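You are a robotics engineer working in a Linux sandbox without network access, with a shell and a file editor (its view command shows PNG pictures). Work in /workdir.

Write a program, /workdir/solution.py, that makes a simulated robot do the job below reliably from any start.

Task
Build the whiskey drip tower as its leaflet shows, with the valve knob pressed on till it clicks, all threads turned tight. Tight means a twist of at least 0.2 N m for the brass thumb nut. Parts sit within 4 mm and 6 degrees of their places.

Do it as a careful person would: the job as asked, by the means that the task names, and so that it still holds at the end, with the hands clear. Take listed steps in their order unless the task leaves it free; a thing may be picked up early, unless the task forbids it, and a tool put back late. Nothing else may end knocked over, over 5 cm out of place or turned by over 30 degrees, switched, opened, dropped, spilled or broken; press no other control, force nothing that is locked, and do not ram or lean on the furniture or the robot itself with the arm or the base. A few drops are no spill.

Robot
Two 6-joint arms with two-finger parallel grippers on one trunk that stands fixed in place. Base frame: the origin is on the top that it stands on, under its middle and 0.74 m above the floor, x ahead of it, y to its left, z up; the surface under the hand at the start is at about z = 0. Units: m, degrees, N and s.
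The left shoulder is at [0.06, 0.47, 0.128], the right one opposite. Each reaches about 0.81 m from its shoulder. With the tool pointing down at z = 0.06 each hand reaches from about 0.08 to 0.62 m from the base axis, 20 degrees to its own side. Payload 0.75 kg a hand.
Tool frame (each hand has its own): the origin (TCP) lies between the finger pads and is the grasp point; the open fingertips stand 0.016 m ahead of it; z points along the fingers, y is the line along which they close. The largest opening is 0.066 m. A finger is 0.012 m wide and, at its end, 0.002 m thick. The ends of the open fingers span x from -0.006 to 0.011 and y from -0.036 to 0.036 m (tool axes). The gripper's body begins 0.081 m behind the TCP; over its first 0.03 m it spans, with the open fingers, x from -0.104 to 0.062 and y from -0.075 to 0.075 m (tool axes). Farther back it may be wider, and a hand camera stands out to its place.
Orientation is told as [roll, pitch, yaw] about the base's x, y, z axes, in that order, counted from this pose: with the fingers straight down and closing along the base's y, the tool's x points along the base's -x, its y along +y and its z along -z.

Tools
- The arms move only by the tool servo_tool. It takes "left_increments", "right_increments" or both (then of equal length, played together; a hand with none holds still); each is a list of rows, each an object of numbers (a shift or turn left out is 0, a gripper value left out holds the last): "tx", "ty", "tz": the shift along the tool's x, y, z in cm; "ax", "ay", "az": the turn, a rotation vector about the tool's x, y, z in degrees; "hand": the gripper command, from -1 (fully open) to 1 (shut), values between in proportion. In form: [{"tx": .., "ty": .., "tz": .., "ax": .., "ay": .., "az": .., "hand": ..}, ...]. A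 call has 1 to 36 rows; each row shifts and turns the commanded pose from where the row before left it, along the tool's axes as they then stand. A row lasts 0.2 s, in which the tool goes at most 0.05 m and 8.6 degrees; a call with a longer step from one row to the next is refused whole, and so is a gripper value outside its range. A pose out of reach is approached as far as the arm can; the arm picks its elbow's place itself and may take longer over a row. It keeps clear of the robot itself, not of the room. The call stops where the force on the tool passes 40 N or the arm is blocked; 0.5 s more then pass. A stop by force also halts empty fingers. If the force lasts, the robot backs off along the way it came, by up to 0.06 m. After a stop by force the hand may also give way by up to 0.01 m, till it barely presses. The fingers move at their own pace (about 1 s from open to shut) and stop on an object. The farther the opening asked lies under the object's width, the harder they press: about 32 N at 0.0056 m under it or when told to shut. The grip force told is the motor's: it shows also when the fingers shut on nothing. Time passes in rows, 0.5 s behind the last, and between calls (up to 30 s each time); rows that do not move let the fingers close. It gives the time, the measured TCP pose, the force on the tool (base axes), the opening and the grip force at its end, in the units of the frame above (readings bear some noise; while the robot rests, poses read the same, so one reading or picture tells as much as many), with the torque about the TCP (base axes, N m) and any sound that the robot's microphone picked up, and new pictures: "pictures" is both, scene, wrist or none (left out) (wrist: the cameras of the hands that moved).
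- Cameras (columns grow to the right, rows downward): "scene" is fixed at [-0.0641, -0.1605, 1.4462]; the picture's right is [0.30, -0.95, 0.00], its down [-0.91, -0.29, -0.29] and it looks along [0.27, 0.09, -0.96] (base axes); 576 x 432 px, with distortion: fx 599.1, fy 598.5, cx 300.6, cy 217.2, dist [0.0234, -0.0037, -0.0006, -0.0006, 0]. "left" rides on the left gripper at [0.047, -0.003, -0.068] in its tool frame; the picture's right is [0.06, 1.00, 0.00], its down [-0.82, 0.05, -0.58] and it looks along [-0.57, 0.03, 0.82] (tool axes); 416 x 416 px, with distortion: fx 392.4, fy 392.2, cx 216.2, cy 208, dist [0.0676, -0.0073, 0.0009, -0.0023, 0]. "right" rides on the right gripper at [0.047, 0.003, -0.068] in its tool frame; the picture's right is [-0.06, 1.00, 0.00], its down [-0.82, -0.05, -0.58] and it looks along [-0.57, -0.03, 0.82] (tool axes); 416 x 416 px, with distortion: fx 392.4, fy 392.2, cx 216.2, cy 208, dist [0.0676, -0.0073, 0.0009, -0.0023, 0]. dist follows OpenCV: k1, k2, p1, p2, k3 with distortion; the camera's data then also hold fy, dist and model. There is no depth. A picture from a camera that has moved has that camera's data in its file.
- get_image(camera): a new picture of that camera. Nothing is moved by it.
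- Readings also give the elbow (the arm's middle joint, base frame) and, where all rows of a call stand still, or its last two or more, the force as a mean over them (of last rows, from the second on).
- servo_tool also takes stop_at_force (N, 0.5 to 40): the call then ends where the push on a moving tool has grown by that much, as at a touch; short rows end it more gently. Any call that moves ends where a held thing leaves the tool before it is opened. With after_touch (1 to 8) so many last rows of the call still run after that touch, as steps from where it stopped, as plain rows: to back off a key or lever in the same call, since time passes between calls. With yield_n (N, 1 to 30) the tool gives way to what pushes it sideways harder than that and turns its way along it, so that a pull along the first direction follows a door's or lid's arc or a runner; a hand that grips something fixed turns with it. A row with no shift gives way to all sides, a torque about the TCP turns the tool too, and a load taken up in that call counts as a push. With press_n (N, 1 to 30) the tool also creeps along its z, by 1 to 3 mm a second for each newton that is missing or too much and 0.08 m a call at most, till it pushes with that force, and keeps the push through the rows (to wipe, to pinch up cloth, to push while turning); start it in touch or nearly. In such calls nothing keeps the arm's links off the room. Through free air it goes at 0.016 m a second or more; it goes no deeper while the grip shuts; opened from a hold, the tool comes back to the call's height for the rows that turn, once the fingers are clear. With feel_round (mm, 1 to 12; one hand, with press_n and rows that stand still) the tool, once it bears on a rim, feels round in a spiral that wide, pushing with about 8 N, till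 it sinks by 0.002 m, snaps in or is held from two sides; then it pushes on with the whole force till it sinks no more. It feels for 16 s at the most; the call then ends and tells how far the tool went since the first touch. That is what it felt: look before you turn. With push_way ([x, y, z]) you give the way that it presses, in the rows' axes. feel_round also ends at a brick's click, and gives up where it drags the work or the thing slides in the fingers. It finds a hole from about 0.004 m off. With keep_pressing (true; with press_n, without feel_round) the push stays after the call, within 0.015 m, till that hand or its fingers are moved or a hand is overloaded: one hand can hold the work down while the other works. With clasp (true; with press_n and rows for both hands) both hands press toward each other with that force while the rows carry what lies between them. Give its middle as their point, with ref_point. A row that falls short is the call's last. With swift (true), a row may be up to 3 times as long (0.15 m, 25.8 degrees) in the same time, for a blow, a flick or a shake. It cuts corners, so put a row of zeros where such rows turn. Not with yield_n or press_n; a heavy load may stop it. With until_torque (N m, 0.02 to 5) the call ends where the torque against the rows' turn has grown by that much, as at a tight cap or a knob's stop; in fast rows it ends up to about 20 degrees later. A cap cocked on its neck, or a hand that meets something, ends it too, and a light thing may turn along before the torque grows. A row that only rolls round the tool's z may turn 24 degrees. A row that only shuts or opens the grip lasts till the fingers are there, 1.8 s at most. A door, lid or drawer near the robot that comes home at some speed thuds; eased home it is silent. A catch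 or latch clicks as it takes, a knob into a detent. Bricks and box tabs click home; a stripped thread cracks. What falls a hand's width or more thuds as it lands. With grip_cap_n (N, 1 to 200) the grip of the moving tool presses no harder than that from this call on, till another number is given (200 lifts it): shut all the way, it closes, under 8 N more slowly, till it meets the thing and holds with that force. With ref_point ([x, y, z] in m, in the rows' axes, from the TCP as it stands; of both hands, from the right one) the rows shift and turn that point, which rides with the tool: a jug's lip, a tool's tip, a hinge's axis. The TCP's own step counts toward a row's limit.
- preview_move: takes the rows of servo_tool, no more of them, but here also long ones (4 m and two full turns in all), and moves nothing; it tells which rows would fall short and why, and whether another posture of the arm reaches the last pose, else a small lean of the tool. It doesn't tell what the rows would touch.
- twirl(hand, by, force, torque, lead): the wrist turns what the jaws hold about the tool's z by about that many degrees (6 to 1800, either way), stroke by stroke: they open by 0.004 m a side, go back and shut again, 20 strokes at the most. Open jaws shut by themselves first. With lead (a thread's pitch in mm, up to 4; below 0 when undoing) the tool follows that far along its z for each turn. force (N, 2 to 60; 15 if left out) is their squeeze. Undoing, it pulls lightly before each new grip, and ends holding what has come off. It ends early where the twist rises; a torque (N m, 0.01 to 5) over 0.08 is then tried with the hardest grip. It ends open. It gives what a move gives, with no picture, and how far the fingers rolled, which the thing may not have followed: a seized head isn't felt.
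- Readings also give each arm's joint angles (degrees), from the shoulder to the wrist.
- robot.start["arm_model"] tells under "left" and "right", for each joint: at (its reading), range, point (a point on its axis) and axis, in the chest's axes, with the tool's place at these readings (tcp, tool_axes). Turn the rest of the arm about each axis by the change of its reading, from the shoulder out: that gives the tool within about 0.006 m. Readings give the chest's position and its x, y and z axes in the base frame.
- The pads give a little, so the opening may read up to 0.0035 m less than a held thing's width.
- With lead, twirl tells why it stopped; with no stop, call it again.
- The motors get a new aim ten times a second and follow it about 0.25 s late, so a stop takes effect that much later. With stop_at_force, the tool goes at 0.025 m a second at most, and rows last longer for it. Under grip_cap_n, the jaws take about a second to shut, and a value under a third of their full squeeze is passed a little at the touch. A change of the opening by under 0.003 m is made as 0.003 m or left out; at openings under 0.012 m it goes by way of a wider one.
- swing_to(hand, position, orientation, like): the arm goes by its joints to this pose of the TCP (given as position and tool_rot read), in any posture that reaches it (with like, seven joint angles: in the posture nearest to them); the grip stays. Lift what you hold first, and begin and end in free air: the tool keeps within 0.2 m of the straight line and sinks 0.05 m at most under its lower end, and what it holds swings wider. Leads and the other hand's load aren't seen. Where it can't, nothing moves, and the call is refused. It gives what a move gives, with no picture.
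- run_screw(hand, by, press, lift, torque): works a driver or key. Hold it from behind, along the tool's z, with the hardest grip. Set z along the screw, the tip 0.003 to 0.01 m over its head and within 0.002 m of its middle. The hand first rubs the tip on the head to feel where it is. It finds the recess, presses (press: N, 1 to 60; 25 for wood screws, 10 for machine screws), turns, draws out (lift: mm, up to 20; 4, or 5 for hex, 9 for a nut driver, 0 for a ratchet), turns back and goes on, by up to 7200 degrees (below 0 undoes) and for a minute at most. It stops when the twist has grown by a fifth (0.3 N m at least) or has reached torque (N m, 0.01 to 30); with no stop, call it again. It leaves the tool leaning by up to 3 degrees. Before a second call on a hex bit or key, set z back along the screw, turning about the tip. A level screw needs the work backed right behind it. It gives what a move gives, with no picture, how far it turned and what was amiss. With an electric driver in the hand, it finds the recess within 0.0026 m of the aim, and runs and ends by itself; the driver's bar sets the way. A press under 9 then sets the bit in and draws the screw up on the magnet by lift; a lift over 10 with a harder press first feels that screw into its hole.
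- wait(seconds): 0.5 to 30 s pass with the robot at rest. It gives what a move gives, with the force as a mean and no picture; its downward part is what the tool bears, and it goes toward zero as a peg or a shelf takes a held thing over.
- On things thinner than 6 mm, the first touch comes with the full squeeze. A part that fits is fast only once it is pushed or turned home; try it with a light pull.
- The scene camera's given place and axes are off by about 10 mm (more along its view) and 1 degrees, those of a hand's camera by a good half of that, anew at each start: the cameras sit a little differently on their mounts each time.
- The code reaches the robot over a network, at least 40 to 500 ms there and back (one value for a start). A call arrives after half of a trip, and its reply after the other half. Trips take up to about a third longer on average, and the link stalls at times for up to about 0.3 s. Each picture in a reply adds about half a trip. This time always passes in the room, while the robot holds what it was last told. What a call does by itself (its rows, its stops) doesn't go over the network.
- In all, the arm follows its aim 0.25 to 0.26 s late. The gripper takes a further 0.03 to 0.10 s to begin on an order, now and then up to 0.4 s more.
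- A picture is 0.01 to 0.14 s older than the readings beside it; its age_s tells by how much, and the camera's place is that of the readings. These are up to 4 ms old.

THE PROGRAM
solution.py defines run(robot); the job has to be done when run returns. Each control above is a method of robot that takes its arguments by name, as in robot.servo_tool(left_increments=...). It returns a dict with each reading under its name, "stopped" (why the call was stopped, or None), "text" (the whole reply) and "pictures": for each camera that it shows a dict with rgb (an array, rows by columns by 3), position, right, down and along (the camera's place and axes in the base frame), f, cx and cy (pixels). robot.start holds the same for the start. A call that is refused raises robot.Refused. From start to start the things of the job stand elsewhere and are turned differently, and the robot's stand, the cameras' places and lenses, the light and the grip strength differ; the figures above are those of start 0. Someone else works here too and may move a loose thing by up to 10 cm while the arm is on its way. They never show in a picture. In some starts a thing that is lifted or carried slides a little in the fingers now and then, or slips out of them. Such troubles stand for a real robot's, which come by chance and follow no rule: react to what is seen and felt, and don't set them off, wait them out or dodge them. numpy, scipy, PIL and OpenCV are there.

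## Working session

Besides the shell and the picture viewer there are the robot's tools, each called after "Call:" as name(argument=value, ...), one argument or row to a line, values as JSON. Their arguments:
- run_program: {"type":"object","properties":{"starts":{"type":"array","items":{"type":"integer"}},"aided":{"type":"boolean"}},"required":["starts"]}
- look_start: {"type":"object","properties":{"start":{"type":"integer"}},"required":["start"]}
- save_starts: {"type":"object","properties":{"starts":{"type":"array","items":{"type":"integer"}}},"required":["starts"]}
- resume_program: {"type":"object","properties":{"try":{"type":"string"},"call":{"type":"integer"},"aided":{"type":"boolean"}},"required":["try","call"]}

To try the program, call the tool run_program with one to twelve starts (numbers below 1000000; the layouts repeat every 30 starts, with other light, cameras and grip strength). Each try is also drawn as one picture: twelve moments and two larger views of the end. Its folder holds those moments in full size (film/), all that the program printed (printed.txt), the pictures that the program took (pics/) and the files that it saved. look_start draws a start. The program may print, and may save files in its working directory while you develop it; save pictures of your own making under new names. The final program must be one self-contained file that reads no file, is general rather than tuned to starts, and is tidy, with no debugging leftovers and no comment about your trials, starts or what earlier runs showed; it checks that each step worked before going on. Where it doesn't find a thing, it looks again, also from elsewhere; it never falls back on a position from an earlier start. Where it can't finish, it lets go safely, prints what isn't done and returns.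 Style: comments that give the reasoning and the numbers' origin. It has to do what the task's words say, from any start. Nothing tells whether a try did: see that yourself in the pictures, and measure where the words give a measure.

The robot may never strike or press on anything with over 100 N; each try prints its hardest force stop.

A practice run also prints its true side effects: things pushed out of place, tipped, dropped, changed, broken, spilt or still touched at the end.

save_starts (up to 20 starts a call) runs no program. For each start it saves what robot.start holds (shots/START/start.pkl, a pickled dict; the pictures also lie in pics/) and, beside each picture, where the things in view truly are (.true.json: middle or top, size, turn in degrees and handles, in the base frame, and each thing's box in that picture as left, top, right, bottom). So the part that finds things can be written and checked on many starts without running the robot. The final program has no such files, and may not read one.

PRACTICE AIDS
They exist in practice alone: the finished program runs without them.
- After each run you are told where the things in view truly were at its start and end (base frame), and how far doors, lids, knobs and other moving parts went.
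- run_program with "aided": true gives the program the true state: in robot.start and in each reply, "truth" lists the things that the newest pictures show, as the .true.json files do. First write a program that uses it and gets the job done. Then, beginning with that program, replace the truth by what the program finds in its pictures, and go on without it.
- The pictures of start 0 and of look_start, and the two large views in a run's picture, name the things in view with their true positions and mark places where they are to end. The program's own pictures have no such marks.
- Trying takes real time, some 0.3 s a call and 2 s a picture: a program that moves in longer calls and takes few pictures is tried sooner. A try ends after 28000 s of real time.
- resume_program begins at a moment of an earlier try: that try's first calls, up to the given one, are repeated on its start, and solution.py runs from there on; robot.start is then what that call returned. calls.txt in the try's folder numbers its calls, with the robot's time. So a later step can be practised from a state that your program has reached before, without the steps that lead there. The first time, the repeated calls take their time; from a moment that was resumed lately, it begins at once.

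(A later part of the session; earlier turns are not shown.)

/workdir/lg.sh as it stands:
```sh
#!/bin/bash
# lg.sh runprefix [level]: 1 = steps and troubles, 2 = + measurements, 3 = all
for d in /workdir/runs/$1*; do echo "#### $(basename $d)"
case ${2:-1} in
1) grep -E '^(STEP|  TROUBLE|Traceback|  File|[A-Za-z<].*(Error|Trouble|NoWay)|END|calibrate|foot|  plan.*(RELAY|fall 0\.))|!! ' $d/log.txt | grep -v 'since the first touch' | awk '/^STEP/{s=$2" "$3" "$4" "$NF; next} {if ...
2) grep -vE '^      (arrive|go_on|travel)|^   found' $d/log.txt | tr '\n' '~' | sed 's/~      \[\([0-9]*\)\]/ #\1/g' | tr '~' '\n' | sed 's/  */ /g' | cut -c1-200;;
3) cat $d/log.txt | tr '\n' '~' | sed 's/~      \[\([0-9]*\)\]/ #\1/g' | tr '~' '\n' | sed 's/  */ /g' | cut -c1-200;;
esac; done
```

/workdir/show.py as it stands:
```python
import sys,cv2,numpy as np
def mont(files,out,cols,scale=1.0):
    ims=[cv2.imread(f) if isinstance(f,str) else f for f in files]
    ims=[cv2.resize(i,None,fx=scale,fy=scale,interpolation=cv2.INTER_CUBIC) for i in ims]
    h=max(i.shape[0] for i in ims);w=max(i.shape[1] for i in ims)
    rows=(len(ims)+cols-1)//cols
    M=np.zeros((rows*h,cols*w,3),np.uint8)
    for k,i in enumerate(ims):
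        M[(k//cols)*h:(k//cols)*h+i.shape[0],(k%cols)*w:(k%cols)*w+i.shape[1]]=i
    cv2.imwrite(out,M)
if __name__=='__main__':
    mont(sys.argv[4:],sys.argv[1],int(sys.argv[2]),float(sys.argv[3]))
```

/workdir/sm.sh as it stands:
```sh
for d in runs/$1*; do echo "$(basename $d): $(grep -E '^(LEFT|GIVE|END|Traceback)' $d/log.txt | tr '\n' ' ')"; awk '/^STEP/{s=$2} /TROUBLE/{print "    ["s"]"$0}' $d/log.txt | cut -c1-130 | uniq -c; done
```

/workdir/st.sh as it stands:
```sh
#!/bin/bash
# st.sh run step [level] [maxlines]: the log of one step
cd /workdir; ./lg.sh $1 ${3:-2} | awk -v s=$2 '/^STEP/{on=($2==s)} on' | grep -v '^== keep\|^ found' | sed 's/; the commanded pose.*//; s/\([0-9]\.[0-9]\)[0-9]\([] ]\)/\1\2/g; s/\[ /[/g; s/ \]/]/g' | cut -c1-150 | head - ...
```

```bash
cd /workdir; bash sm.sh 051; tail -15 runs/051_start191/log.txt | cut -c1-200; cat runs/051_start191/printed.txt | tail; tail -3 runs/051_start191/calls.txt | cut -c1-200; ls runs/051_start191 | head -40; df -h /workdir | tail -1; free -m
```

```text
051_start181: LEFT [] END t=3957 real 7475 
      2     [12]  TROUBLE the left arm was stopped: stopped in row 6 (left hand): the held thing left the tool; the commanded pose is now 
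051_start182: LEFT [] END t=3448 real 6867 
051_start185: LEFT [] END t=3225 real 6239 
051_start186: LEFT [] END t=3604 real 7034 
      1     [5]  TROUBLE the right arm was stopped: stopped in row 4 (right hand): the held thing left the tool; the commanded pose is now
051_start190: LEFT [] END t=3294 real 6692 
051_start191: 
      1     [13]  TROUBLE the left arm was stopped: stopped in row 4 (left hand): the held thing left the tool; the commanded pose is now 
051_start193: LEFT [] END t=3752 real 6949 
051_start197: LEFT [] END t=4032 real 7808 
      1     [5]  TROUBLE the right arm was stopped: stopped in row 4 (right hand): the held thing left the tool; the commanded pose is now
      1     [13]  TROUBLE the nut does not come down tight
      1     [15]  TROUBLE the hand does not get to the brass thumb nut
      1     [15]  TROUBLE the left arm was stopped: stopped in row 13 (left hand): the held thing left the tool; the commanded pose is now
051_start198: LEFT [] END t=3895 real 7363 
      1     [11]  TROUBLE the left arm was stopped: stopped in row 16 (left hand): the held thing left the tool; the commanded pose is now
      1     [14]  TROUBLE the left arm was stopped: stopped in row 6 (left hand): the held thing left the tool; the commanded pose is now 
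051_start199: LEFT [] END t=3702 real 7477 
051_start201: LEFT [] END t=4053 real 7222 
      1     [2]  TROUBLE the left arm was stopped: stopped in row 4 (left hand): the held thing left the tool; the commanded pose is now t
      1     [4]  TROUBLE the left arm was stopped: stopped in row 5 (left hand): the held thing left the tool; the commanded pose is now t
      1     [12]  TROUBLE the left arm was stopped: stopped in row 4 (left hand): the held thing left the tool; the commanded pose is now 
      1     [14]  TROUBLE the left arm was stopped: stopped in row 6 (left hand): the held thing left the tool; the commanded pose is now 
051_start203: LEFT [] END t=3482 real 6665 
      1     [5]  TROUBLE the right arm was stopped: stopped in row 4 (right hand): the held thing left the tool; the commanded pose is now
      1     [14]  TROUBLE the left arm was stopped: stopped in row 10 (left hand): the held thing left the tool; the commanded pose is now
      back [-0.    0.11 -0.1 ]
   nut [-0.44 -0.19  0.26] z 237.9 gap 7.6 0.77 0.77
      [80]
      swing [0.77 0.26 0.41] w 24.3 twist 0.17 [-6.9  4.  -1.1]
      back [ 0.46  1.51 -0.67]
   nut [-0.31  0.3  -0.88] z 237.0 gap 7.2 0.77 0.76
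      [81]
      swing [ 0.53  0.36 -1.09] w 24.3 twist 0.16 [-6.7  4.2 -0.7]
      back [-0.47 -0.27 -0.37]
   nut [-0.14 -0.09 -0.22] z 236.8 gap 6.8 0.78 0.79
      [82]
      swing [ 0.62  0.29 -0.97] w 24.3 twist 0.15 [-9.1  7.1  0.4]
      back [ 0.18 -0.47 -0.44]
   nut [-0.14 -0.14 -0.13] z 236.7 gap 6.4 0.78 0.73
      [83]
992 1905.1 s get_image
993 1906.5 s servo_tool
994 1911.7 s servo_tool
calls.txt
ck_done0_285.6.pkl
ck_done10_1231.4.pkl
ck_done11_1339.2.pkl
ck_done12_1411.9.pkl
ck_done1_395.1.pkl
ck_done2_488.1.pkl
ck_done3_595.3.pkl
ck_done4_686.0.pkl
ck_done5_802.1.pkl
ck_done6_881.6.pkl
ck_done7_968.9.pkl
ck_done8_1057.2.pkl
ck_done9_1146.4.pkl
ck_done_189.1.pkl
ck_trouble_1437.8.pkl
dbg
film
film.png
later.pkl
log.txt
pics
printed.txt
solution.py
views.pkls
/dev/vda        252G   20G   62G  25% /
               total        used        free      shared  buff/cache   available
Mem:            3984         379        3568          13         294        3604
Swap:              0           0           0
```

View /workdir/runs/051_start185/film.png

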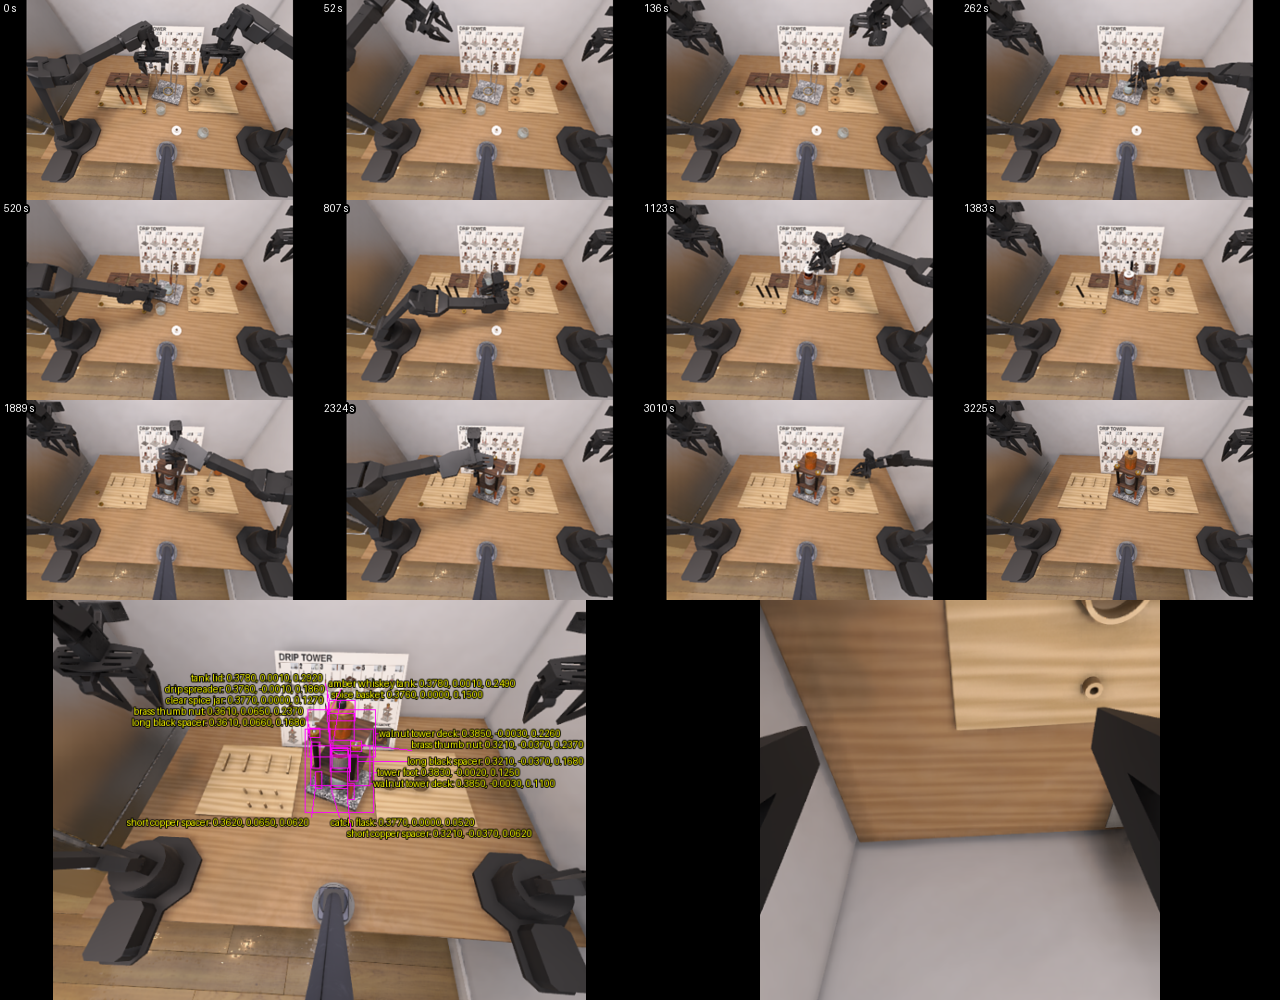

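```bash
cd /workdir && cat nt.sh; bash nt.sh 051 | cut -c1-220; ./st.sh 051_start197 13 2 70 | tail -50; grep -n "force on the tool" runs/051_start197/log.txt | cut -c1-250
```

```text
for d in runs/$1*; do awk -v n=$(basename $d) '/^STEP/{s=$2; o=""; k=0; t=$NF} /   nut /{g=$0; sub(/.*gap /,"",g); sub(/ .*/,"",g); k++} /swing/{o=""} /feel/{o=o" "substr($3,length($3)-1)} / back /{if(o)o=o" |"} /keep done1[345]/{print substr(n,10),s,"strokes",k,"gap",g,substr(o,length(o)-44)}' $d/log.txt; done
181 13 strokes 21 gap 0.3  13 13 12 17 19 16 20 19 06 10 14 28 28 33 43
181 14 strokes 21 gap 0.6 1 11 13 20 20 21 32 | 29 23 15 11 12 18 26 36
181 15 strokes 24 gap -0.2 6 04 09 12 08 11 07 15 19 | 06 17 24 27 31 35
182 13 strokes 23 gap 0.6  09 08 07 06 06 10 12 14 17 20 22 24 33 30 34
182 14 strokes 21 gap 0.3 3 03 04 07 10 08 | 08 13 09 23 22 24 31 30 36
182 15 strokes 21 gap -0.6 4 05 00 02 05 04 04 05 10 | 17 17 24 27 34 37
185 13 strokes 27 gap -1.6 3 13 17 15 16 16 15 | 18 20 19 18 27 31 29 26
185 14 strokes 21 gap 0.1 8 06 05 05 17 23 20 25 | 30 26 21 18 13 06 30
185 15 strokes 21 gap 0.4 2 04 07 06 07 07 07 15 16 15 22 | 26 31 28 30
186 13 strokes 27 gap 0.8 4 05 13 15 11 14 10 | 18 24 18 19 25 30 31 28
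186 14 strokes 21 gap 0.5 0 09 12 10 11 14 13 10 14 15 | 15 21 30 30 31
186 15 strokes 21 gap -0.1 5 09 14 13 10 18 | 25 27 28 23 21 15 10 13 30
190 13 strokes 25 gap 1.1 3 03 02 05 10 10 | 16 20 20 21 24 28 25 32 36
190 14 strokes 21 gap 0.5 7 11 13 13 17 20 20 | 33 33 26 20 16 10 24 34
190 15 strokes 21 gap -0.3 5 06 02 02 07 05 06 10 12 22 | 17 28 28 34 32
193 13 strokes 21 gap -0.1 4 02 05 08 05 04 11 12 10 | 21 19 25 31 34 46
193 14 strokes 21 gap 0.4 5 00 04 06 07 | 10 14 08 13 13 22 20 30 31 39
193 15 strokes 21 gap -0.2 2 02 04 08 10 09 08 13 15 | 17 24 28 29 27 24
197 13 strokes 3 gap 0.4  13 14 25 27 29 36
197 14 strokes 22 gap 0.4  05 04 13 19 14 20 28 25 11 14 10 05 25 28 38
197 15 strokes 21 gap -0.3 0 05 00 04 03 03 09 14 12 18 | 24 22 36 35 32
198 13 strokes 25 gap -0.7  18 14 23 18 21 22 20 18 14 14 18 15 29 26 32
198 14 strokes 21 gap 0.5 1 04 06 06 08 09 05 11 13 | 17 23 26 35 28 27
198 15 strokes 21 gap -0.0 2 05 | 02 01 07 03 14 11 19 14 24 27 28 30 33
199 13 strokes 23 gap 0.8  05 07 09 12 15 15 15 21 19 21 22 23 27 29 37
199 14 strokes 21 gap 0.3 0 04 03 03 04 05 | 08 13 09 17 22 26 30 36 37
199 15 strokes 21 gap -0.4 4 02 08 06 03 02 01 05 13 17 05 28 30 | 29 25
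201 13 strokes 21 gap 0.4 8 09 09 14 15 | 13 14 18 22 27 24 31 27 18 22
201 14 strokes 21 gap 0.6  04 11 07 10 05 13 09 14 14 19 24 26 28 33 34
201 15 strokes 21 gap 0.8 6 01 04 10 04 11 13 16 07 | 19 29 31 28 22 22
203 13 strokes 21 gap 0.3 5 04 00 02 07 | 10 14 09 18 17 22 22 27 32 40
203 14 strokes 21 gap 0.2 7 08 | 15 09 09 11 10 10 12 20 20 28 27 28 29
203 15 strokes 21 gap 0.0 4 06 00 | 02 10 10 11 12 11 16 20 24 28 34 35
 free [0.0 -0.2 -0.0] twist -0.00
 free [-0.3 0.0 0.2] twist 0.06
 free [-0.0 -0.8 0.1] twist 0.09
 back [0.0 0.0 0.4]
 free [0.2 0.4 0.2] twist 0.08
 free [-0.6 -0.0 0.0] twist 0.04
 free [0.5 -0.9 0.2] twist -0.03
 free [0.1 0.5 0.3] twist 0.07
 free [0.4 -0.9 -0.6] twist 0.13
 back [-0.5 -0.0 0.3]
 nut [-0.7 -1.2 0.2] z 237.9 gap 7.9 0.5 0.6 #89
 swing [-2.8 2.6 0.8] w 24.4 twist 0.1 [-3. -7.6 0.2]
 back [0.0 0.1 -0.1]
 nut [1.8 -2.2 -0.1] z 237.8 gap 7.7 0.5 0.6 #90
 free [-0.9 -0.0 -0.7] twist 0.10
 free [0.6 0.2 0.1] twist 0.05
 free [-0.2 -0.1 -0.6] twist -0.00
 free [0.5 -0.2 0.4] twist 0.09
 free [-0.6 0.8 0.5] twist 0.13
 back [-0.2 -0.6 0.4]
 free [-0.8 0.0 0.1] twist 0.11
 free [0.8 0.7 -0.2] twist 0.04
 free [-0.3 -0.0 -0.0] twist 0.01
 free [-0.0 -0.2 -0.1] twist 0.11
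 free [-0.7 0.8 -0.2] twist 0.15
 back [-0.1 0.4 -0.3]
 swing [0.2 0.4 -0.6] w 24.4 twist 0.1 [-4.6 -6.9 0.7]
 back [0.0 0.1 -0.0]
 nut [-0.2 -1.0 -0.5] z 237.2 gap 7.6 0.5 0.6 #91
 swing [-0.6 0.1 -0.2] w 24.4 twist 0.1 [-2. -5.1 0.]
 back [-0.0 -0.0 -0.7]
 nut [0.2 -0.3 -0.1] z 237.1 gap 7.0 0.5 0.6 #92
 swing [-0.7 0.5 -0.4] w 24.4 twist 0.1 [-4.5 -7. -0.1]
 back [-0.1 -0.5 0.2]
 nut [0.6 -0.4 -0.2] z 236.8 gap 6.7 0.5 0.6 #93
 free [-0.4 -0.5 -0.6] twist 0.12
 free [1.4 -1.0 0.8] twist 0.09
 free [-0.0 -0.3 -0.1] twist 0.02
 free [-0.1 0.2 -0.3] twist 0.12
 free [-0.5 -0.1 -0.0] twist 0.17
 back [0.4 0.3 -0.1]
 free [0.7 0.1 -1.1] twist 0.14
 free [-0.5 0.6 0.0] twist 0.09
 free [-0.1 0.5 -1.3] twist -0.00
 free [-0.2 -1.0 0.9] twist 0.06
 free [0.4 0.2 0.4] twist 0.14
 back [-1.0 -0.1 -0.7]
 swing [-0.8 0.8 0.0] w 24.4 twist 0.1 [-3.8 -6.6 0.3]
 back [0.1 -0.2 -0.2]
 nut [0.2 -1.2 0.0] z 236.9 gap 6.7 0.5 0.6 #94
385:      !! t=1332 stopped in row 1 (right hand): the force on the tool passed its limit at 40 N (the readings are from after the stop); the commanded pose is now the measured one stopped in row 1 (right hand): the force on the tool passed its limit
```

```bash
cd /workdir && ls && grep -n "lru_cache\|cached_property\|functools" src/*.py dev.py off.py | head -30
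```

```text
__pycache__
at.sh
ba1.py
cache
cal1.pkl
cal9.pkl
chk.py
ck.py
cols.pkl
cs.sh
dbg.sh
dev.py
ds.py
e1.py
e10.py
e11.py
e12.py
e13.py
e14.py
e15.py
e16.py
e17.py
e18.py
e2.py
e20.py
e21.py
e22.py
e23.py
e24.py
e25.py
e26.py
e27.py
e28.py
e3.py
e4.py
e5.py
e6.py
e7.py
e8.py
e9.py
ed.py
f1.pkl
f2.pkl
f3.pkl
f4.pkl
f5.pkl
fake.py
fake2.py
fit1.py
fit2.py
flt.py
geo.py
j2.py
j3.py
job.py
job2.py
job_drop.py
job_drop_old.py
kin.py
last.sh
lg.sh
lib0.py
lib1.py
log.txt
mk.sh
nt.sh
o1.txt
o2.txt
off.py
p1.py
p2.py
p3.py
pics
pv.py
r60.sh
runs
sec.py
shots
show.py
sm.sh
solution.py
src
src_bak1
src_bak2
src_bak3
src_bak4
src_bak5
src_bak6
src_bak7
src_bak8
src_bak9
st.sh
start0
t1.py
t10.py
t11.py
t12.py
t13.py
t14.py
t15.py
t16.py
t17.py
t18.py
t19.py
t2.py
t20.py
t21.py
t22.py
t23.py
t3.py
t30.py
t31.py
t32.py
t33.py
t34.py
t35.py
t36.py
t37.py
t4.py
t40.py
t41.py
t42.py
t43.py
t44.py
t45.py
t46.py
t47.py
t48.py
t49.py
t5.py
t50.py
t51.py
t52.py
t53.pkl
t53.py
t54.py
t55.py
t56.py
t57.pkl
t57.py
t58.pkl
t58.py
t59.py
t6.py
t60.py
t61.py
t62.py
t63.py
t64.py
t65.py
t66.py
t67.py
t68.py
t69.py
t7.py
t70.py
t71.py
t72.py
t73.py
t74.py
t75.py
t76.py
t8.py
t9.py
tab.py
v
src/a_base.py:4:import functools
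src/c_view.py:53:    @functools.cached_property
src/c_view.py:58:    @functools.cached_property
src/c_view.py:65:    @functools.cached_property
src/c_view.py:77:    @functools.cached_property
src/c_view.py:98:    @functools.lru_cache(100)
src/g_shape.py:59:    @functools.cached_property
src/g_shape.py:70:    @functools.cached_property
src/g_shape.py:80:    @functools.cached_property
src/j_find.py:15:@functools.cache
src/j_find.py:34:@functools.cache
src/m_plan.py:51:@functools.cache
```

```bash
cd /workdir && cat src/c_view.py
```

```text
# ---------------------------------------------------------------- pictures

def told_camera(picture):
    axes = np.array([picture["right"], picture["down"], picture["along"]], float).T
    left, _, right = np.linalg.svd(axes)
    return frame(picture["position"], left @ right)


# The corners of a finger (tool axes; y counts from its pad).
FINGER_CORNERS = np.array([(side * x, y, z) for side in (-1, 1) for x, y, z in (
    (6, 0, 17), (6, 3, 17), (12, 0, 0), (12, 9, 0), (17, 3, -20), (17, 19, -20), (24, 6, -45), (24, 27, -45))]) * MM


EDGE_FLOOR = 0.05   # change of log colour over a pixel; grain and wood texture stay about at this
SHADE_SCATTER = (0.35, 0.22, 0.05)      # how much the shade of one part differs between pictures
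MAP_RIM = 40        # empty pixels around an edge map, so that a shifted outline never runs off it


class View:
    """A picture of a hand's camera with the lens's distortion taken out, and where it was taken."""

    def __init__(self, picture, arm, joints):
        self.focal = np.array([picture["f"], picture.get("fy", picture["f"])])
        self.centre = np.array([picture["cx"], picture["cy"]])
        lens = np.array([[self.focal[0], 0, self.centre[0]], [0, self.focal[1], self.centre[1]], [0, 0, 1]])
        self.size = np.array(picture["rgb"].shape[1::-1])
        maps = cv2.initUndistortRectifyMap(lens, np.array(picture.get("dist", np.zeros(5)), float), None,
                                           lens, tuple(self.size), cv2.CV_32FC1)
        self.rgb = cv2.remap(np.asarray(picture["rgb"], np.uint8), *maps, cv2.INTER_CUBIC,
                             borderMode=cv2.BORDER_REPLICATE)
        self.arm, self.joints, self.opening = arm, joints, arm.width
        self.place()

    def place(self):
        self.tool = self.arm.tool_at(self.joints)
        self.pose = self.tool @ self.arm.mount

    @property
    def eye(self):
        return self.pose[:3, 3]

    def project(self, points):
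        local = (np.asarray(points, float) - self.eye) @ self.pose[:3, :3]
        return local[..., :2] / np.maximum(local[..., 2:], 1e-3) * self.focal + self.centre

    def bearings(self, pixels):
        """Directions through pixels, in the camera's axes."""
        flat = (np.asarray(pixels, float) - self.centre) / self.focal
        return np.concatenate([flat, np.ones(flat.shape[:-1] + (1,))], -1)

    def soft(self):
        """Log colours, in which an edge is as strong in shade as in light."""
        return cv2.GaussianBlur(np.log(self.rgb.astype(np.float32) + 20), (0, 0), 0.7)

    def wood(self):
        """The colour of the table, which fills the redder part of any picture."""
        colours = self.soft[::6, ::6].reshape(-1, 3)
        redness = colours[:, 0] - colours[:, 2]
        return np.median(colours[redness > np.percentile(redness, 90) - 0.2], 0)

    def unhidden(self):
        """Where the hand's own fingers are not in the picture."""
        mask = np.ones(self.size[::-1], np.uint8)
        mask[:4] = mask[-4:] = mask[:, :4] = mask[:, -4:] = 0
        for side in (1, -1):
            corners = (FINGER_CORNERS + (0, self.opening / 2, 0)) * (1, side, 1)
            pixels = self.project(carry(self.pose @ inverse(self.arm.mount), corners))
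            outline = cv2.convexHull(np.round(np.clip(pixels, -4000, 4000)).astype(np.int32))
            cv2.polylines(cv2.fillConvexPoly(mask, outline, 0), [outline], True, 0, 15)
        return mask > 0

    def edge_maps(self):
        """Half-size maps, one for each of eight directions, of how well a line that way lies on an edge.

        Edges across the direction count against it, so that speckle and print come out near nothing.
        """
        slopes = np.stack([cv2.Sobel(self.soft, cv2.CV_32F, i, 1 - i, scale=1 / 8) for i in (1, 0)])
        dx, dy = np.take_along_axis(slopes, np.square(slopes).sum(0).argmax(-1)[None, ..., None], -1)[..., 0]
        thin = cv2.Canny((dx * 1e4).astype(np.int16), (dy * 1e4).astype(np.int16), 100, 100, L2gradient=True) > 0
        size = np.hypot(dx, dy)
        strength = np.clip(size / (0.6 * EDGE_FLOOR) - 0.4, 0, 1) * (thin & self.unhidden) / (size ** 2 + 1e-9)
        cosine, sine = (cv2.GaussianBlur(5 * strength * part, (0, 0), 2)[::2, ::2]
                        for part in (dy * dy - dx * dx, -2 * dx * dy))
        angle = np.arange(8)[:, None, None] * math.pi / 4
        maps = np.clip(cosine * np.cos(angle) + sine * np.sin(angle), -0.5, 1)
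        return np.pad((100 * maps).astype(np.int8), ((0, 0), (MAP_RIM, MAP_RIM), (MAP_RIM, MAP_RIM)))

    def shades(self, colours):
        """Brightness, redness and yellowness of log colours, counted from those of the table."""
        return (colours - self.wood) @ np.array([(1 / 3, 1, -0.5), (1 / 3, 0, 1), (1 / 3, -1, -0.5)], np.float32)

    @functools.lru_cache(100)
    def shade_map(self, shape):
        """A half-size map of how well within a shape's limits of shade each spot is, from 0 to 100."""
        shades = self.shades(cv2.blur(self.soft, (3, 3))[::2, ::2])
        margin = (np.minimum(shades - shape.shade[0], shape.shade[1] - shades) / SHADE_SCATTER).min(-1)
        # Closing fills in the streaks of glare on round metal.
        margin = ndimage.grey_closing(np.clip(margin, 0, 1) * self.unhidden[::2, ::2], 5)
        return np.pad((100 * margin).astype(np.int8), MAP_RIM)

    def prepared(self):
        """Works out what copies of this view can share."""
        return self if self.soft.size and self.unhidden.size else None

    def clear_at(self, pixels):
        column, row = np.moveaxis(np.clip(np.round(pixels), 0, self.size - 1).astype(int), -1, 0)
        return self.unhidden[row, column]

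    def shows(self, points):
        """Which points are in the picture. The camera lies between the pads, so they hide nothing else that does."""
        pixels = self.project(points)
        framed = ((pixels > 4) & (pixels < self.size - 5)).all(-1) & ((points - self.eye) @ self.pose[:3, 2] > 0.03)
        gripped = abs((points - self.tool[:3, 3]) @ self.tool[:3, 1]) < self.opening / 2 + 1.5 * MM
        return framed & (self.clear_at(pixels) | gripped)

    def from_above(self, centre, height, half, pitch):
        """The level plane at `height` as seen from straight above: columns along x, rows along y."""
        line = np.arange(-half, half, pitch)
        x, y = np.meshgrid(centre[0] + line, centre[1] + line)
        pixels = self.project(np.stack([x, y, np.full_like(x, height)], -1))
        return sample(self.rgb, pixels, cv2.INTER_CUBIC), self.clear_at(pixels)


def sample(image, pixels, how=cv2.INTER_LINEAR):
    return cv2.remap(image, np.asarray(pixels, np.float32), None, how, borderMode=cv2.BORDER_REPLICATE)
```

```bash
cd /workdir && grep -n "shade_map\|prepared\|copy\.copy" src/*.py dev.py off.py; sed -n 1,70p src/j_find.py; cat mk.sh; cat job.py; cat dev.py
```

```text
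src/c_view.py:99:    def shade_map(self, shape):
src/c_view.py:107:    def prepared(self):
src/i_fit.py:86:    views = [copy.copy(view.prepared()) for view in views]
src/j_find.py:76:        for k, (maps, layer, weight) in enumerate([(view.edge_maps, kind, 1)] + [(view.shade_map(shape), 0, size)] * 2):
src/m_plan.py:273:        held = copy.copy(arm.grasp)


# ---------------------------------------------------------------- finding parts

TILE = 0.03
TILE_SHIFTS = np.array([(x, y, 0) for x in range(-5, 5) for y in range(-5, 5)]) * TILE / 10
TRAY_TOP, DECK_REST = 0.008, 0.02
BENCH_LOW, BENCH_HIGH = np.array([-0.01, -0.56]), np.array([0.74, 0.59])


def spread(items, count):
    return items[np.linspace(0, len(items) - 1, count).astype(int)]


@functools.cache
def outlines(shape):
    """How a shape looks from 0, 10, ... 180 degrees off its axis: points on its edges and their directions, points
    within its silhouette and just around it (all counted from its middle), and the silhouette's relative size."""
    line = np.arange(-1, 1.01, 0.04) * (math.hypot(shape.radius, shape.height / 2) + 6 * MM)
    grid, found = np.stack(np.meshgrid(line, line, line), -1), []
    for axes in turn(1, np.arange(19 if shape.round else 1) * 10 * DEG + 0.01):
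        points, ways, direct = shape.edges(shape.middle + 0.3 * axes[:, 2])
        # Points crowd on small rims, so only one in each few millimetres counts.
        spaced = np.sort(np.unique(np.round(points[direct] / (3.5 * MM)), axis=0, return_index=True)[1])
        chosen = spread(np.flatnonzero(direct)[spaced], 72)
        gap = distances(grid @ axes.T + shape.middle, shape.solids(np.eye(4))).min(2)
        flat = grid.mean(2) @ axes.T
        found.append((points[chosen] - shape.middle, ways[chosen], spread(flat[gap < -MM], 19),
                      spread(flat[abs(gap - 4.5 * MM) < 2 * MM], 23), (gap < 0).sum()))
    *points, areas = (np.array(column) for column in zip(*found))
    return *points, np.sqrt(areas / areas.max())


@functools.cache
def rests(shape, tipped):
    """Rotations in which a shape may stand, or lie if it has tipped over, so close that its rim is within 4 mm of one;
    and its middle's height in each."""
    if not shape.round:
        rotations = np.tile(turn(2, np.arange(0, 360, 4) * DEG), (2, 1, 1))
        return rotations, np.repeat([DECK_REST - TRAY_TOP / 2, 0], 90) + shape.middle[2]
    arm = math.hypot(shape.radius / 2, shape.height / 2)
    tilts = np.linspace(0, 180, 1 + 2 * max(math.ceil(arm / 0.005), 6)) if tipped else np.array([0, 13])
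    tilts = tilts[(tilts >= 20 * tipped) & (tilts <= (90 if shape in SPACERS else 180))] * DEG
    counts = 1 + (arm * np.sin(tilts) / 0.0013).astype(int)
    rotations = np.concatenate([turn(2, np.arange(count) * 2 * math.pi / count) @ turn(1, tilt)
                                for tilt, count in zip(tilts, counts)])
    return rotations, -((shape.skin - shape.middle) @ rotations[:, 2].T).min(0)


def views_of(views, point, count):
    """The views that show most of the room around a point, from ways as unlike as can be."""
    around = point + 0.025 * np.vstack([np.eye(3), -np.eye(3), np.zeros(3)])
    worth = np.array([view.clear_at(view.project(around)).mean() / length(view.eye - point) for view in views])
    ways = unit(np.array([view.eye for view in views]) - point)
    chosen, apart = [], np.full(len(views), 0.6)
    while len(chosen) < count and (worth * apart).max() > 0.1:
        chosen.append(np.argmax(worth * apart))
        apart = np.minimum(apart, length(ways - ways[chosen[-1]]))
    return [views[i] for i in chosen]


def tile_scores(shape, tipped, centre, views):
    """How well each way of lying, at each spot of a tile, matches the edges and the patches of shade in the views."""
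    rotations, heights = rests(shape, tipped)
    middles = (centre + heights[:, None] * UP)[:, None]
    sums, counts = np.zeros((3, len(rotations), len(TILE_SHIFTS))), np.zeros((3, len(rotations), 1))
    for view in views:
        sight = (unit(view.eye - middles) @ rotations)[:, 0] if shape.round else np.tile(UP, (len(rotations), 1))
        facing = np.swapaxes(rotations @ turn(2, np.arctan2(sight[:, 1], sight[:, 0])), 1, 2)
        aspect = np.round(np.arccos(np.clip(sight[:, 2], -1, 1)) / (10 * DEG)).astype(int)
#!/bin/bash
cd /workdir; cat src/[a-y]_*.py dev.py "$@" > solution.py; python3 -m py_compile solution.py
def run1(robot):
    if robot.start['t']: b,x=restore(robot)
    else:
        b=Builder(robot);b.survey();vsave('views.pkl');VIEWS.clear();keep(b,'done')
    try: b.build()
    except Trouble as e: say('GIVE UP',e)
    b.stand_back()
    say('LEFT',[STEPS.index(s) for s in STEPS if not b.is_done(s)])
import pickle,sys,time,os,glob
_f=open('log.txt','w')
def say(*a): print(*a,file=_f,flush=True)
np.set_printoptions(precision=2,suppress=True,linewidth=220)
def extra(r): return ' | '.join(l for l in r['text'].split('\n') if not l.startswith(('t:','left','right','chest','stops so','head pan')))[:400]
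CAP=11000
def note(r):
    if time.time()-T0>CAP: raise RuntimeError('time cap')
    if r.get('stopped') or extra(r): say('      !! t=%.0f'%r['t'],r.get('stopped') or '',extra(r))
T0=time.time();VIEWS=[];_n=[0]
def vplain(v): return dict({k:x for k,x in v.__dict__.items() if k in('focal','centre','size','rgb','joints','opening','tool','pose')},name=v.arm.name,told=v.arm.told_mount,cal=(v.arm.offset,v.arm.base,v.arm.mount))
def vdump(v,tag=''):
    with open('later.pkl' if tag else 'views.pkls','ab') as f: pickle.dump(dict(vplain(v),tag=tag),f)
def wrap(angle): return (angle + math.pi) % (2 * math.pi) - math.pi
def vsave(f='later.pkl'):
    if VIEWS: pickle.dump([dict(vplain(v),tag=t) for v,t in VIEWS],open(f,'wb'))
def shot(tag,views,guesses,point=None):
    _n[0]+=1;ims=[];os.makedirs('dbg',exist_ok=True)
    for v in views:
        im=cv2.resize(v.rgb[...,::-1],None,fx=2,fy=2,interpolation=cv2.INTER_CUBIC)
        for g,col in zip(guesses,((0,255,0),(255,0,255),(255,255,0))):
            p,_,d=g.shape.edges(carry(inverse(g.pose),v.eye));p=carry(g.pose,p[d])
            if g.focus: p=p[length(p-g.focus[0])<g.focus[1]]
            uv=v.project(p)
            for x,y in uv[v.clear_at(uv)]: cv2.circle(im,(int(2*x+1),int(2*y+1)),1,col,-1)
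        c=np.clip(2*v.project(carry(guesses[0].pose,guesses[0].shape.middle) if point is None else point),250,582)
        ims.append(cv2.getRectSubPix(im,(500,500),tuple(map(float,c))))
    if ims: cv2.imwrite('dbg/%03d_%s.jpg'%(_n[0],tag),np.hstack(ims))
    say('      [%d]'%_n[0])
    pickle.dump(([vplain(v) for v in views],[(g.shape.name,g.pose) for g in guesses]),open('dbg/%03d.pkl'%_n[0],'wb'))
SHAPES={s.name:s for s in globals().values() if isinstance(s,Shape)}
class _P(pickle.Pickler):
    def persistent_id(self,o): return o.name if isinstance(o,Shape) else STEPS.index(o) if isinstance(o,Step) else 'LINK' if isinstance(o,Link) else None
def keep(b,tag,**extra):
    t=b.link.reading['t'];_P(open('ck_%s_%.1f.pkl'%(tag,t),'wb')).dump((b,extra));tag=='hover' or say('== keep',tag,t,'cpu %.0f real %.0f'%(time.process_time(),time.time()-T0),rss())
def restore(robot,file=None):
    link=Link(robot);s=os.getcwd().split('_start')[-1]
    class U(pickle.Unpickler):
        def persistent_load(self,k): return link if k=='LINK' else STEPS[k] if isinstance(k,int) else SHAPES[k]
        def find_class(self,m,n): return globals()[n] if n in globals() and m.startswith('<') else super().find_class(m,n)
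    dt=lambda x:round(abs(float(x.split('_')[-1][:-4])-robot.start['t']),1)
    f=[x for x in glob.glob('../*_start%s/ck_*.pkl'%s) if dt(x)<4];f=sorted(x for x in f if dt(x)==min(map(dt,f)));say('t',robot.start['t'])
    f=[file] if file else [x for x in f if 'trouble' not in x] or f
    if f:
        say('restore',f[-1]);b,x=U(open(f[-1],'rb')).load()
        if not hasattr(b.room,'pegs'): b.room.pegs=[b.room.fixed.pop()]
        if not hasattr(b,'placed'):
            del b.step
            b.marks=[];b.secured=set();b.placed={};V=[]
            for st in STEPS:
                for p in b.room.parts:
                    if p.fitted and p.shape is st.shape and length(p.pose[:3,3]-b.seat_of(st)[:3,3])<.01: b.placed[st]=p
            for d in pickle.load(open(os.path.dirname(f[-1])+'/views.pkl','rb')):
                v=View.__new__(View);v.__dict__.update(d);v.arm=b.arms[d['name']=='right'];V.append(v)
            b.learn_slab(V)
        for k,v in dict(failed=[],shaken=False,plan=None,weighed=set(),finds=collections.defaultdict(list)).items(): b.__dict__.setdefault(k,v)
        for p in b.room.parts: p.__dict__.setdefault('studied',False)
        return b,x
TRACK=[]
def track(a):
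    r=a.link.reading;TRACK.append((r['t'],a.name,a.aim.copy(),a.joints,a.force,np.array(r[a.name+'_moment']),a.load.shape.name if a.load else None))
LAST=20
def run(robot):
    import types
    m=sys.modules.setdefault(__name__,types.ModuleType(__name__));m.__dict__.update({k:v for k,v in globals().items() if isinstance(v,type)})
    try: run1(robot)
    except Exception:
        import traceback;say(traceback.format_exc())
    vsave();pickle.dump(TRACK,open('track.pkl','wb'));say('END t=%.0f real %.0f'%(TRACK[-1][0] if TRACK else 0,time.time()-T0))
```

```bash
cd /workdir && ls runs | tail -15; ls runs/051_start197; sed -n 360,400p runs/051_start197/log.txt | cut -c1-220
```

```text
050_start6
050_start7
050_start9
051_start181
051_start182
051_start185
051_start186
051_start190
051_start191
051_start193
051_start197
051_start198
051_start199
051_start201
051_start203
calls.txt
ck_done0_345.1.pkl
ck_done10_1569.1.pkl
ck_done11_1667.6.pkl
ck_done12_1746.5.pkl
ck_done13_2384.6.pkl
ck_done14_2808.3.pkl
ck_done15_3714.7.pkl
ck_done16_3800.8.pkl
ck_done17_3880.6.pkl
ck_done18_3956.3.pkl
ck_done19_4026.4.pkl
ck_done1_436.2.pkl
ck_done2_539.6.pkl
ck_done3_643.3.pkl
ck_done4_811.6.pkl
ck_done5_1099.3.pkl
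ck_done6_1187.1.pkl
ck_done7_1303.6.pkl
ck_done8_1392.6.pkl
ck_done9_1489.1.pkl
ck_done_284.7.pkl
ck_trouble_2304.8.pkl
ck_trouble_2856.5.pkl
ck_trouble_2964.3.pkl
ck_trouble_851.9.pkl
dbg
film
film.png
later.pkl
log.txt
pics
printed.txt
solution.py
track.pkl
views.pkls
      edge [ 1.65 -0.56 -0.27] F [ 0.9 -0.1  2.1]
      edge [ 1.03 -1.01  0.38] F [0.  0.8 0.9]
      edge [-0.48  0.45  0.23] F [-0.2  0.5  1.7]
      go_on [-0.58 -1.49 -7.97] F [-0.7  0.1  6.2]
      rub [-0.72  0.7   0.52] F [ 2.8  5.  -1.1]
      go_on [0.36 0.1  1.09] F [-0.9 -0.1  1.6]
      go_on [-0.21  0.68 -0.64] F [0.6 1.1 0.8]
      go_on [ 0.18 -0.05 -0.19] F [ 0.  -0.5  2.4]
      press [ 0.09  0.7  -0.48] F [ 0.4 -1.8  4.8]
   lowered to 1.2
   inspect [0. 0. 0.] tilt 0.0 score 0.00
      [55]
   inspect [-0.15 -1.15 -0.07] tilt 1.4 score 0.56
      [56]
== keep done7 1303.6 cpu 323 real 2241 ['430', '366']
STEP 8 drip spreader t=1304
   tower [0.11 0.42 0.  ] yaw 0.16 728
  plan spreader right lean -44 w 24.0 cost 0.7 fall 0 from [ 266.54 -397.94    8.61] 
   refit [ 0.03 -0.2  -0.41] z 8.2 tilt 0.3 score 0.75 0.75 q 0.71 0.71
      [57]
   refit [-0.01 -0.08 -0.05] z 8.2 tilt 0.3 score 0.80 0.82 q 0.77 0.80
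      [58]
      arrive [-1.04  0.34 -0.72]
      arrive [-0.17  0.06  0.17]
      go_on [ 0.38 -1.   -0.22] F [-2.   3.2  7. ]
      !! t=1332 stopped in row 1 (right hand): the force on the tool passed its limit at 40 N (the readings are from after the stop); the commanded pose is now the measured one stopped in row 1 (right hand): the force on
   gripped 22.7 30.0 [0.68 0.1  0.38]
   in hand [-0.47 -0.01  0.24] [-0.07  0.01  0.07] score 0.71 0.71 0
      [59]
      arrive [-2.18 -3.01  4.63]
      arrive [0.1  0.13 0.4 ]
   measure: load-entry [ 0.64  0.96 11.37] tilt [-0.24  0.44] seat moved [-0.51 -1.31  0.05] scores 0.71 0.64 [-3, -39, -141] 
      [60]
      arrive [-1.39  0.88 -0.03]
      arrive [-0.42  0.33 -0.22]
      go_on [-1.03  0.11 -1.32] F [0.7 2.  4.3]
      bear 4 [-0.02  0.04  4.99] tilt 0.5 F [-0.3 -0.4  2.6]
      bear 4 [ 0.28 -0.01  4.63] tilt 0.7 F [1.1 3.1 9.5]
      bear 8 [ 0.2  -0.07  3.74] tilt 0.8 F [ 1.1  1.4 10.2]
      bear 12 [ 0.2  -0.41  2.92] tilt 0.6 F [ 1.6  2.3 14.5]
      bear 16 [ 0.07 -0.78 -0.35] tilt 0.4 F [-0.3  1.  16.9]
```

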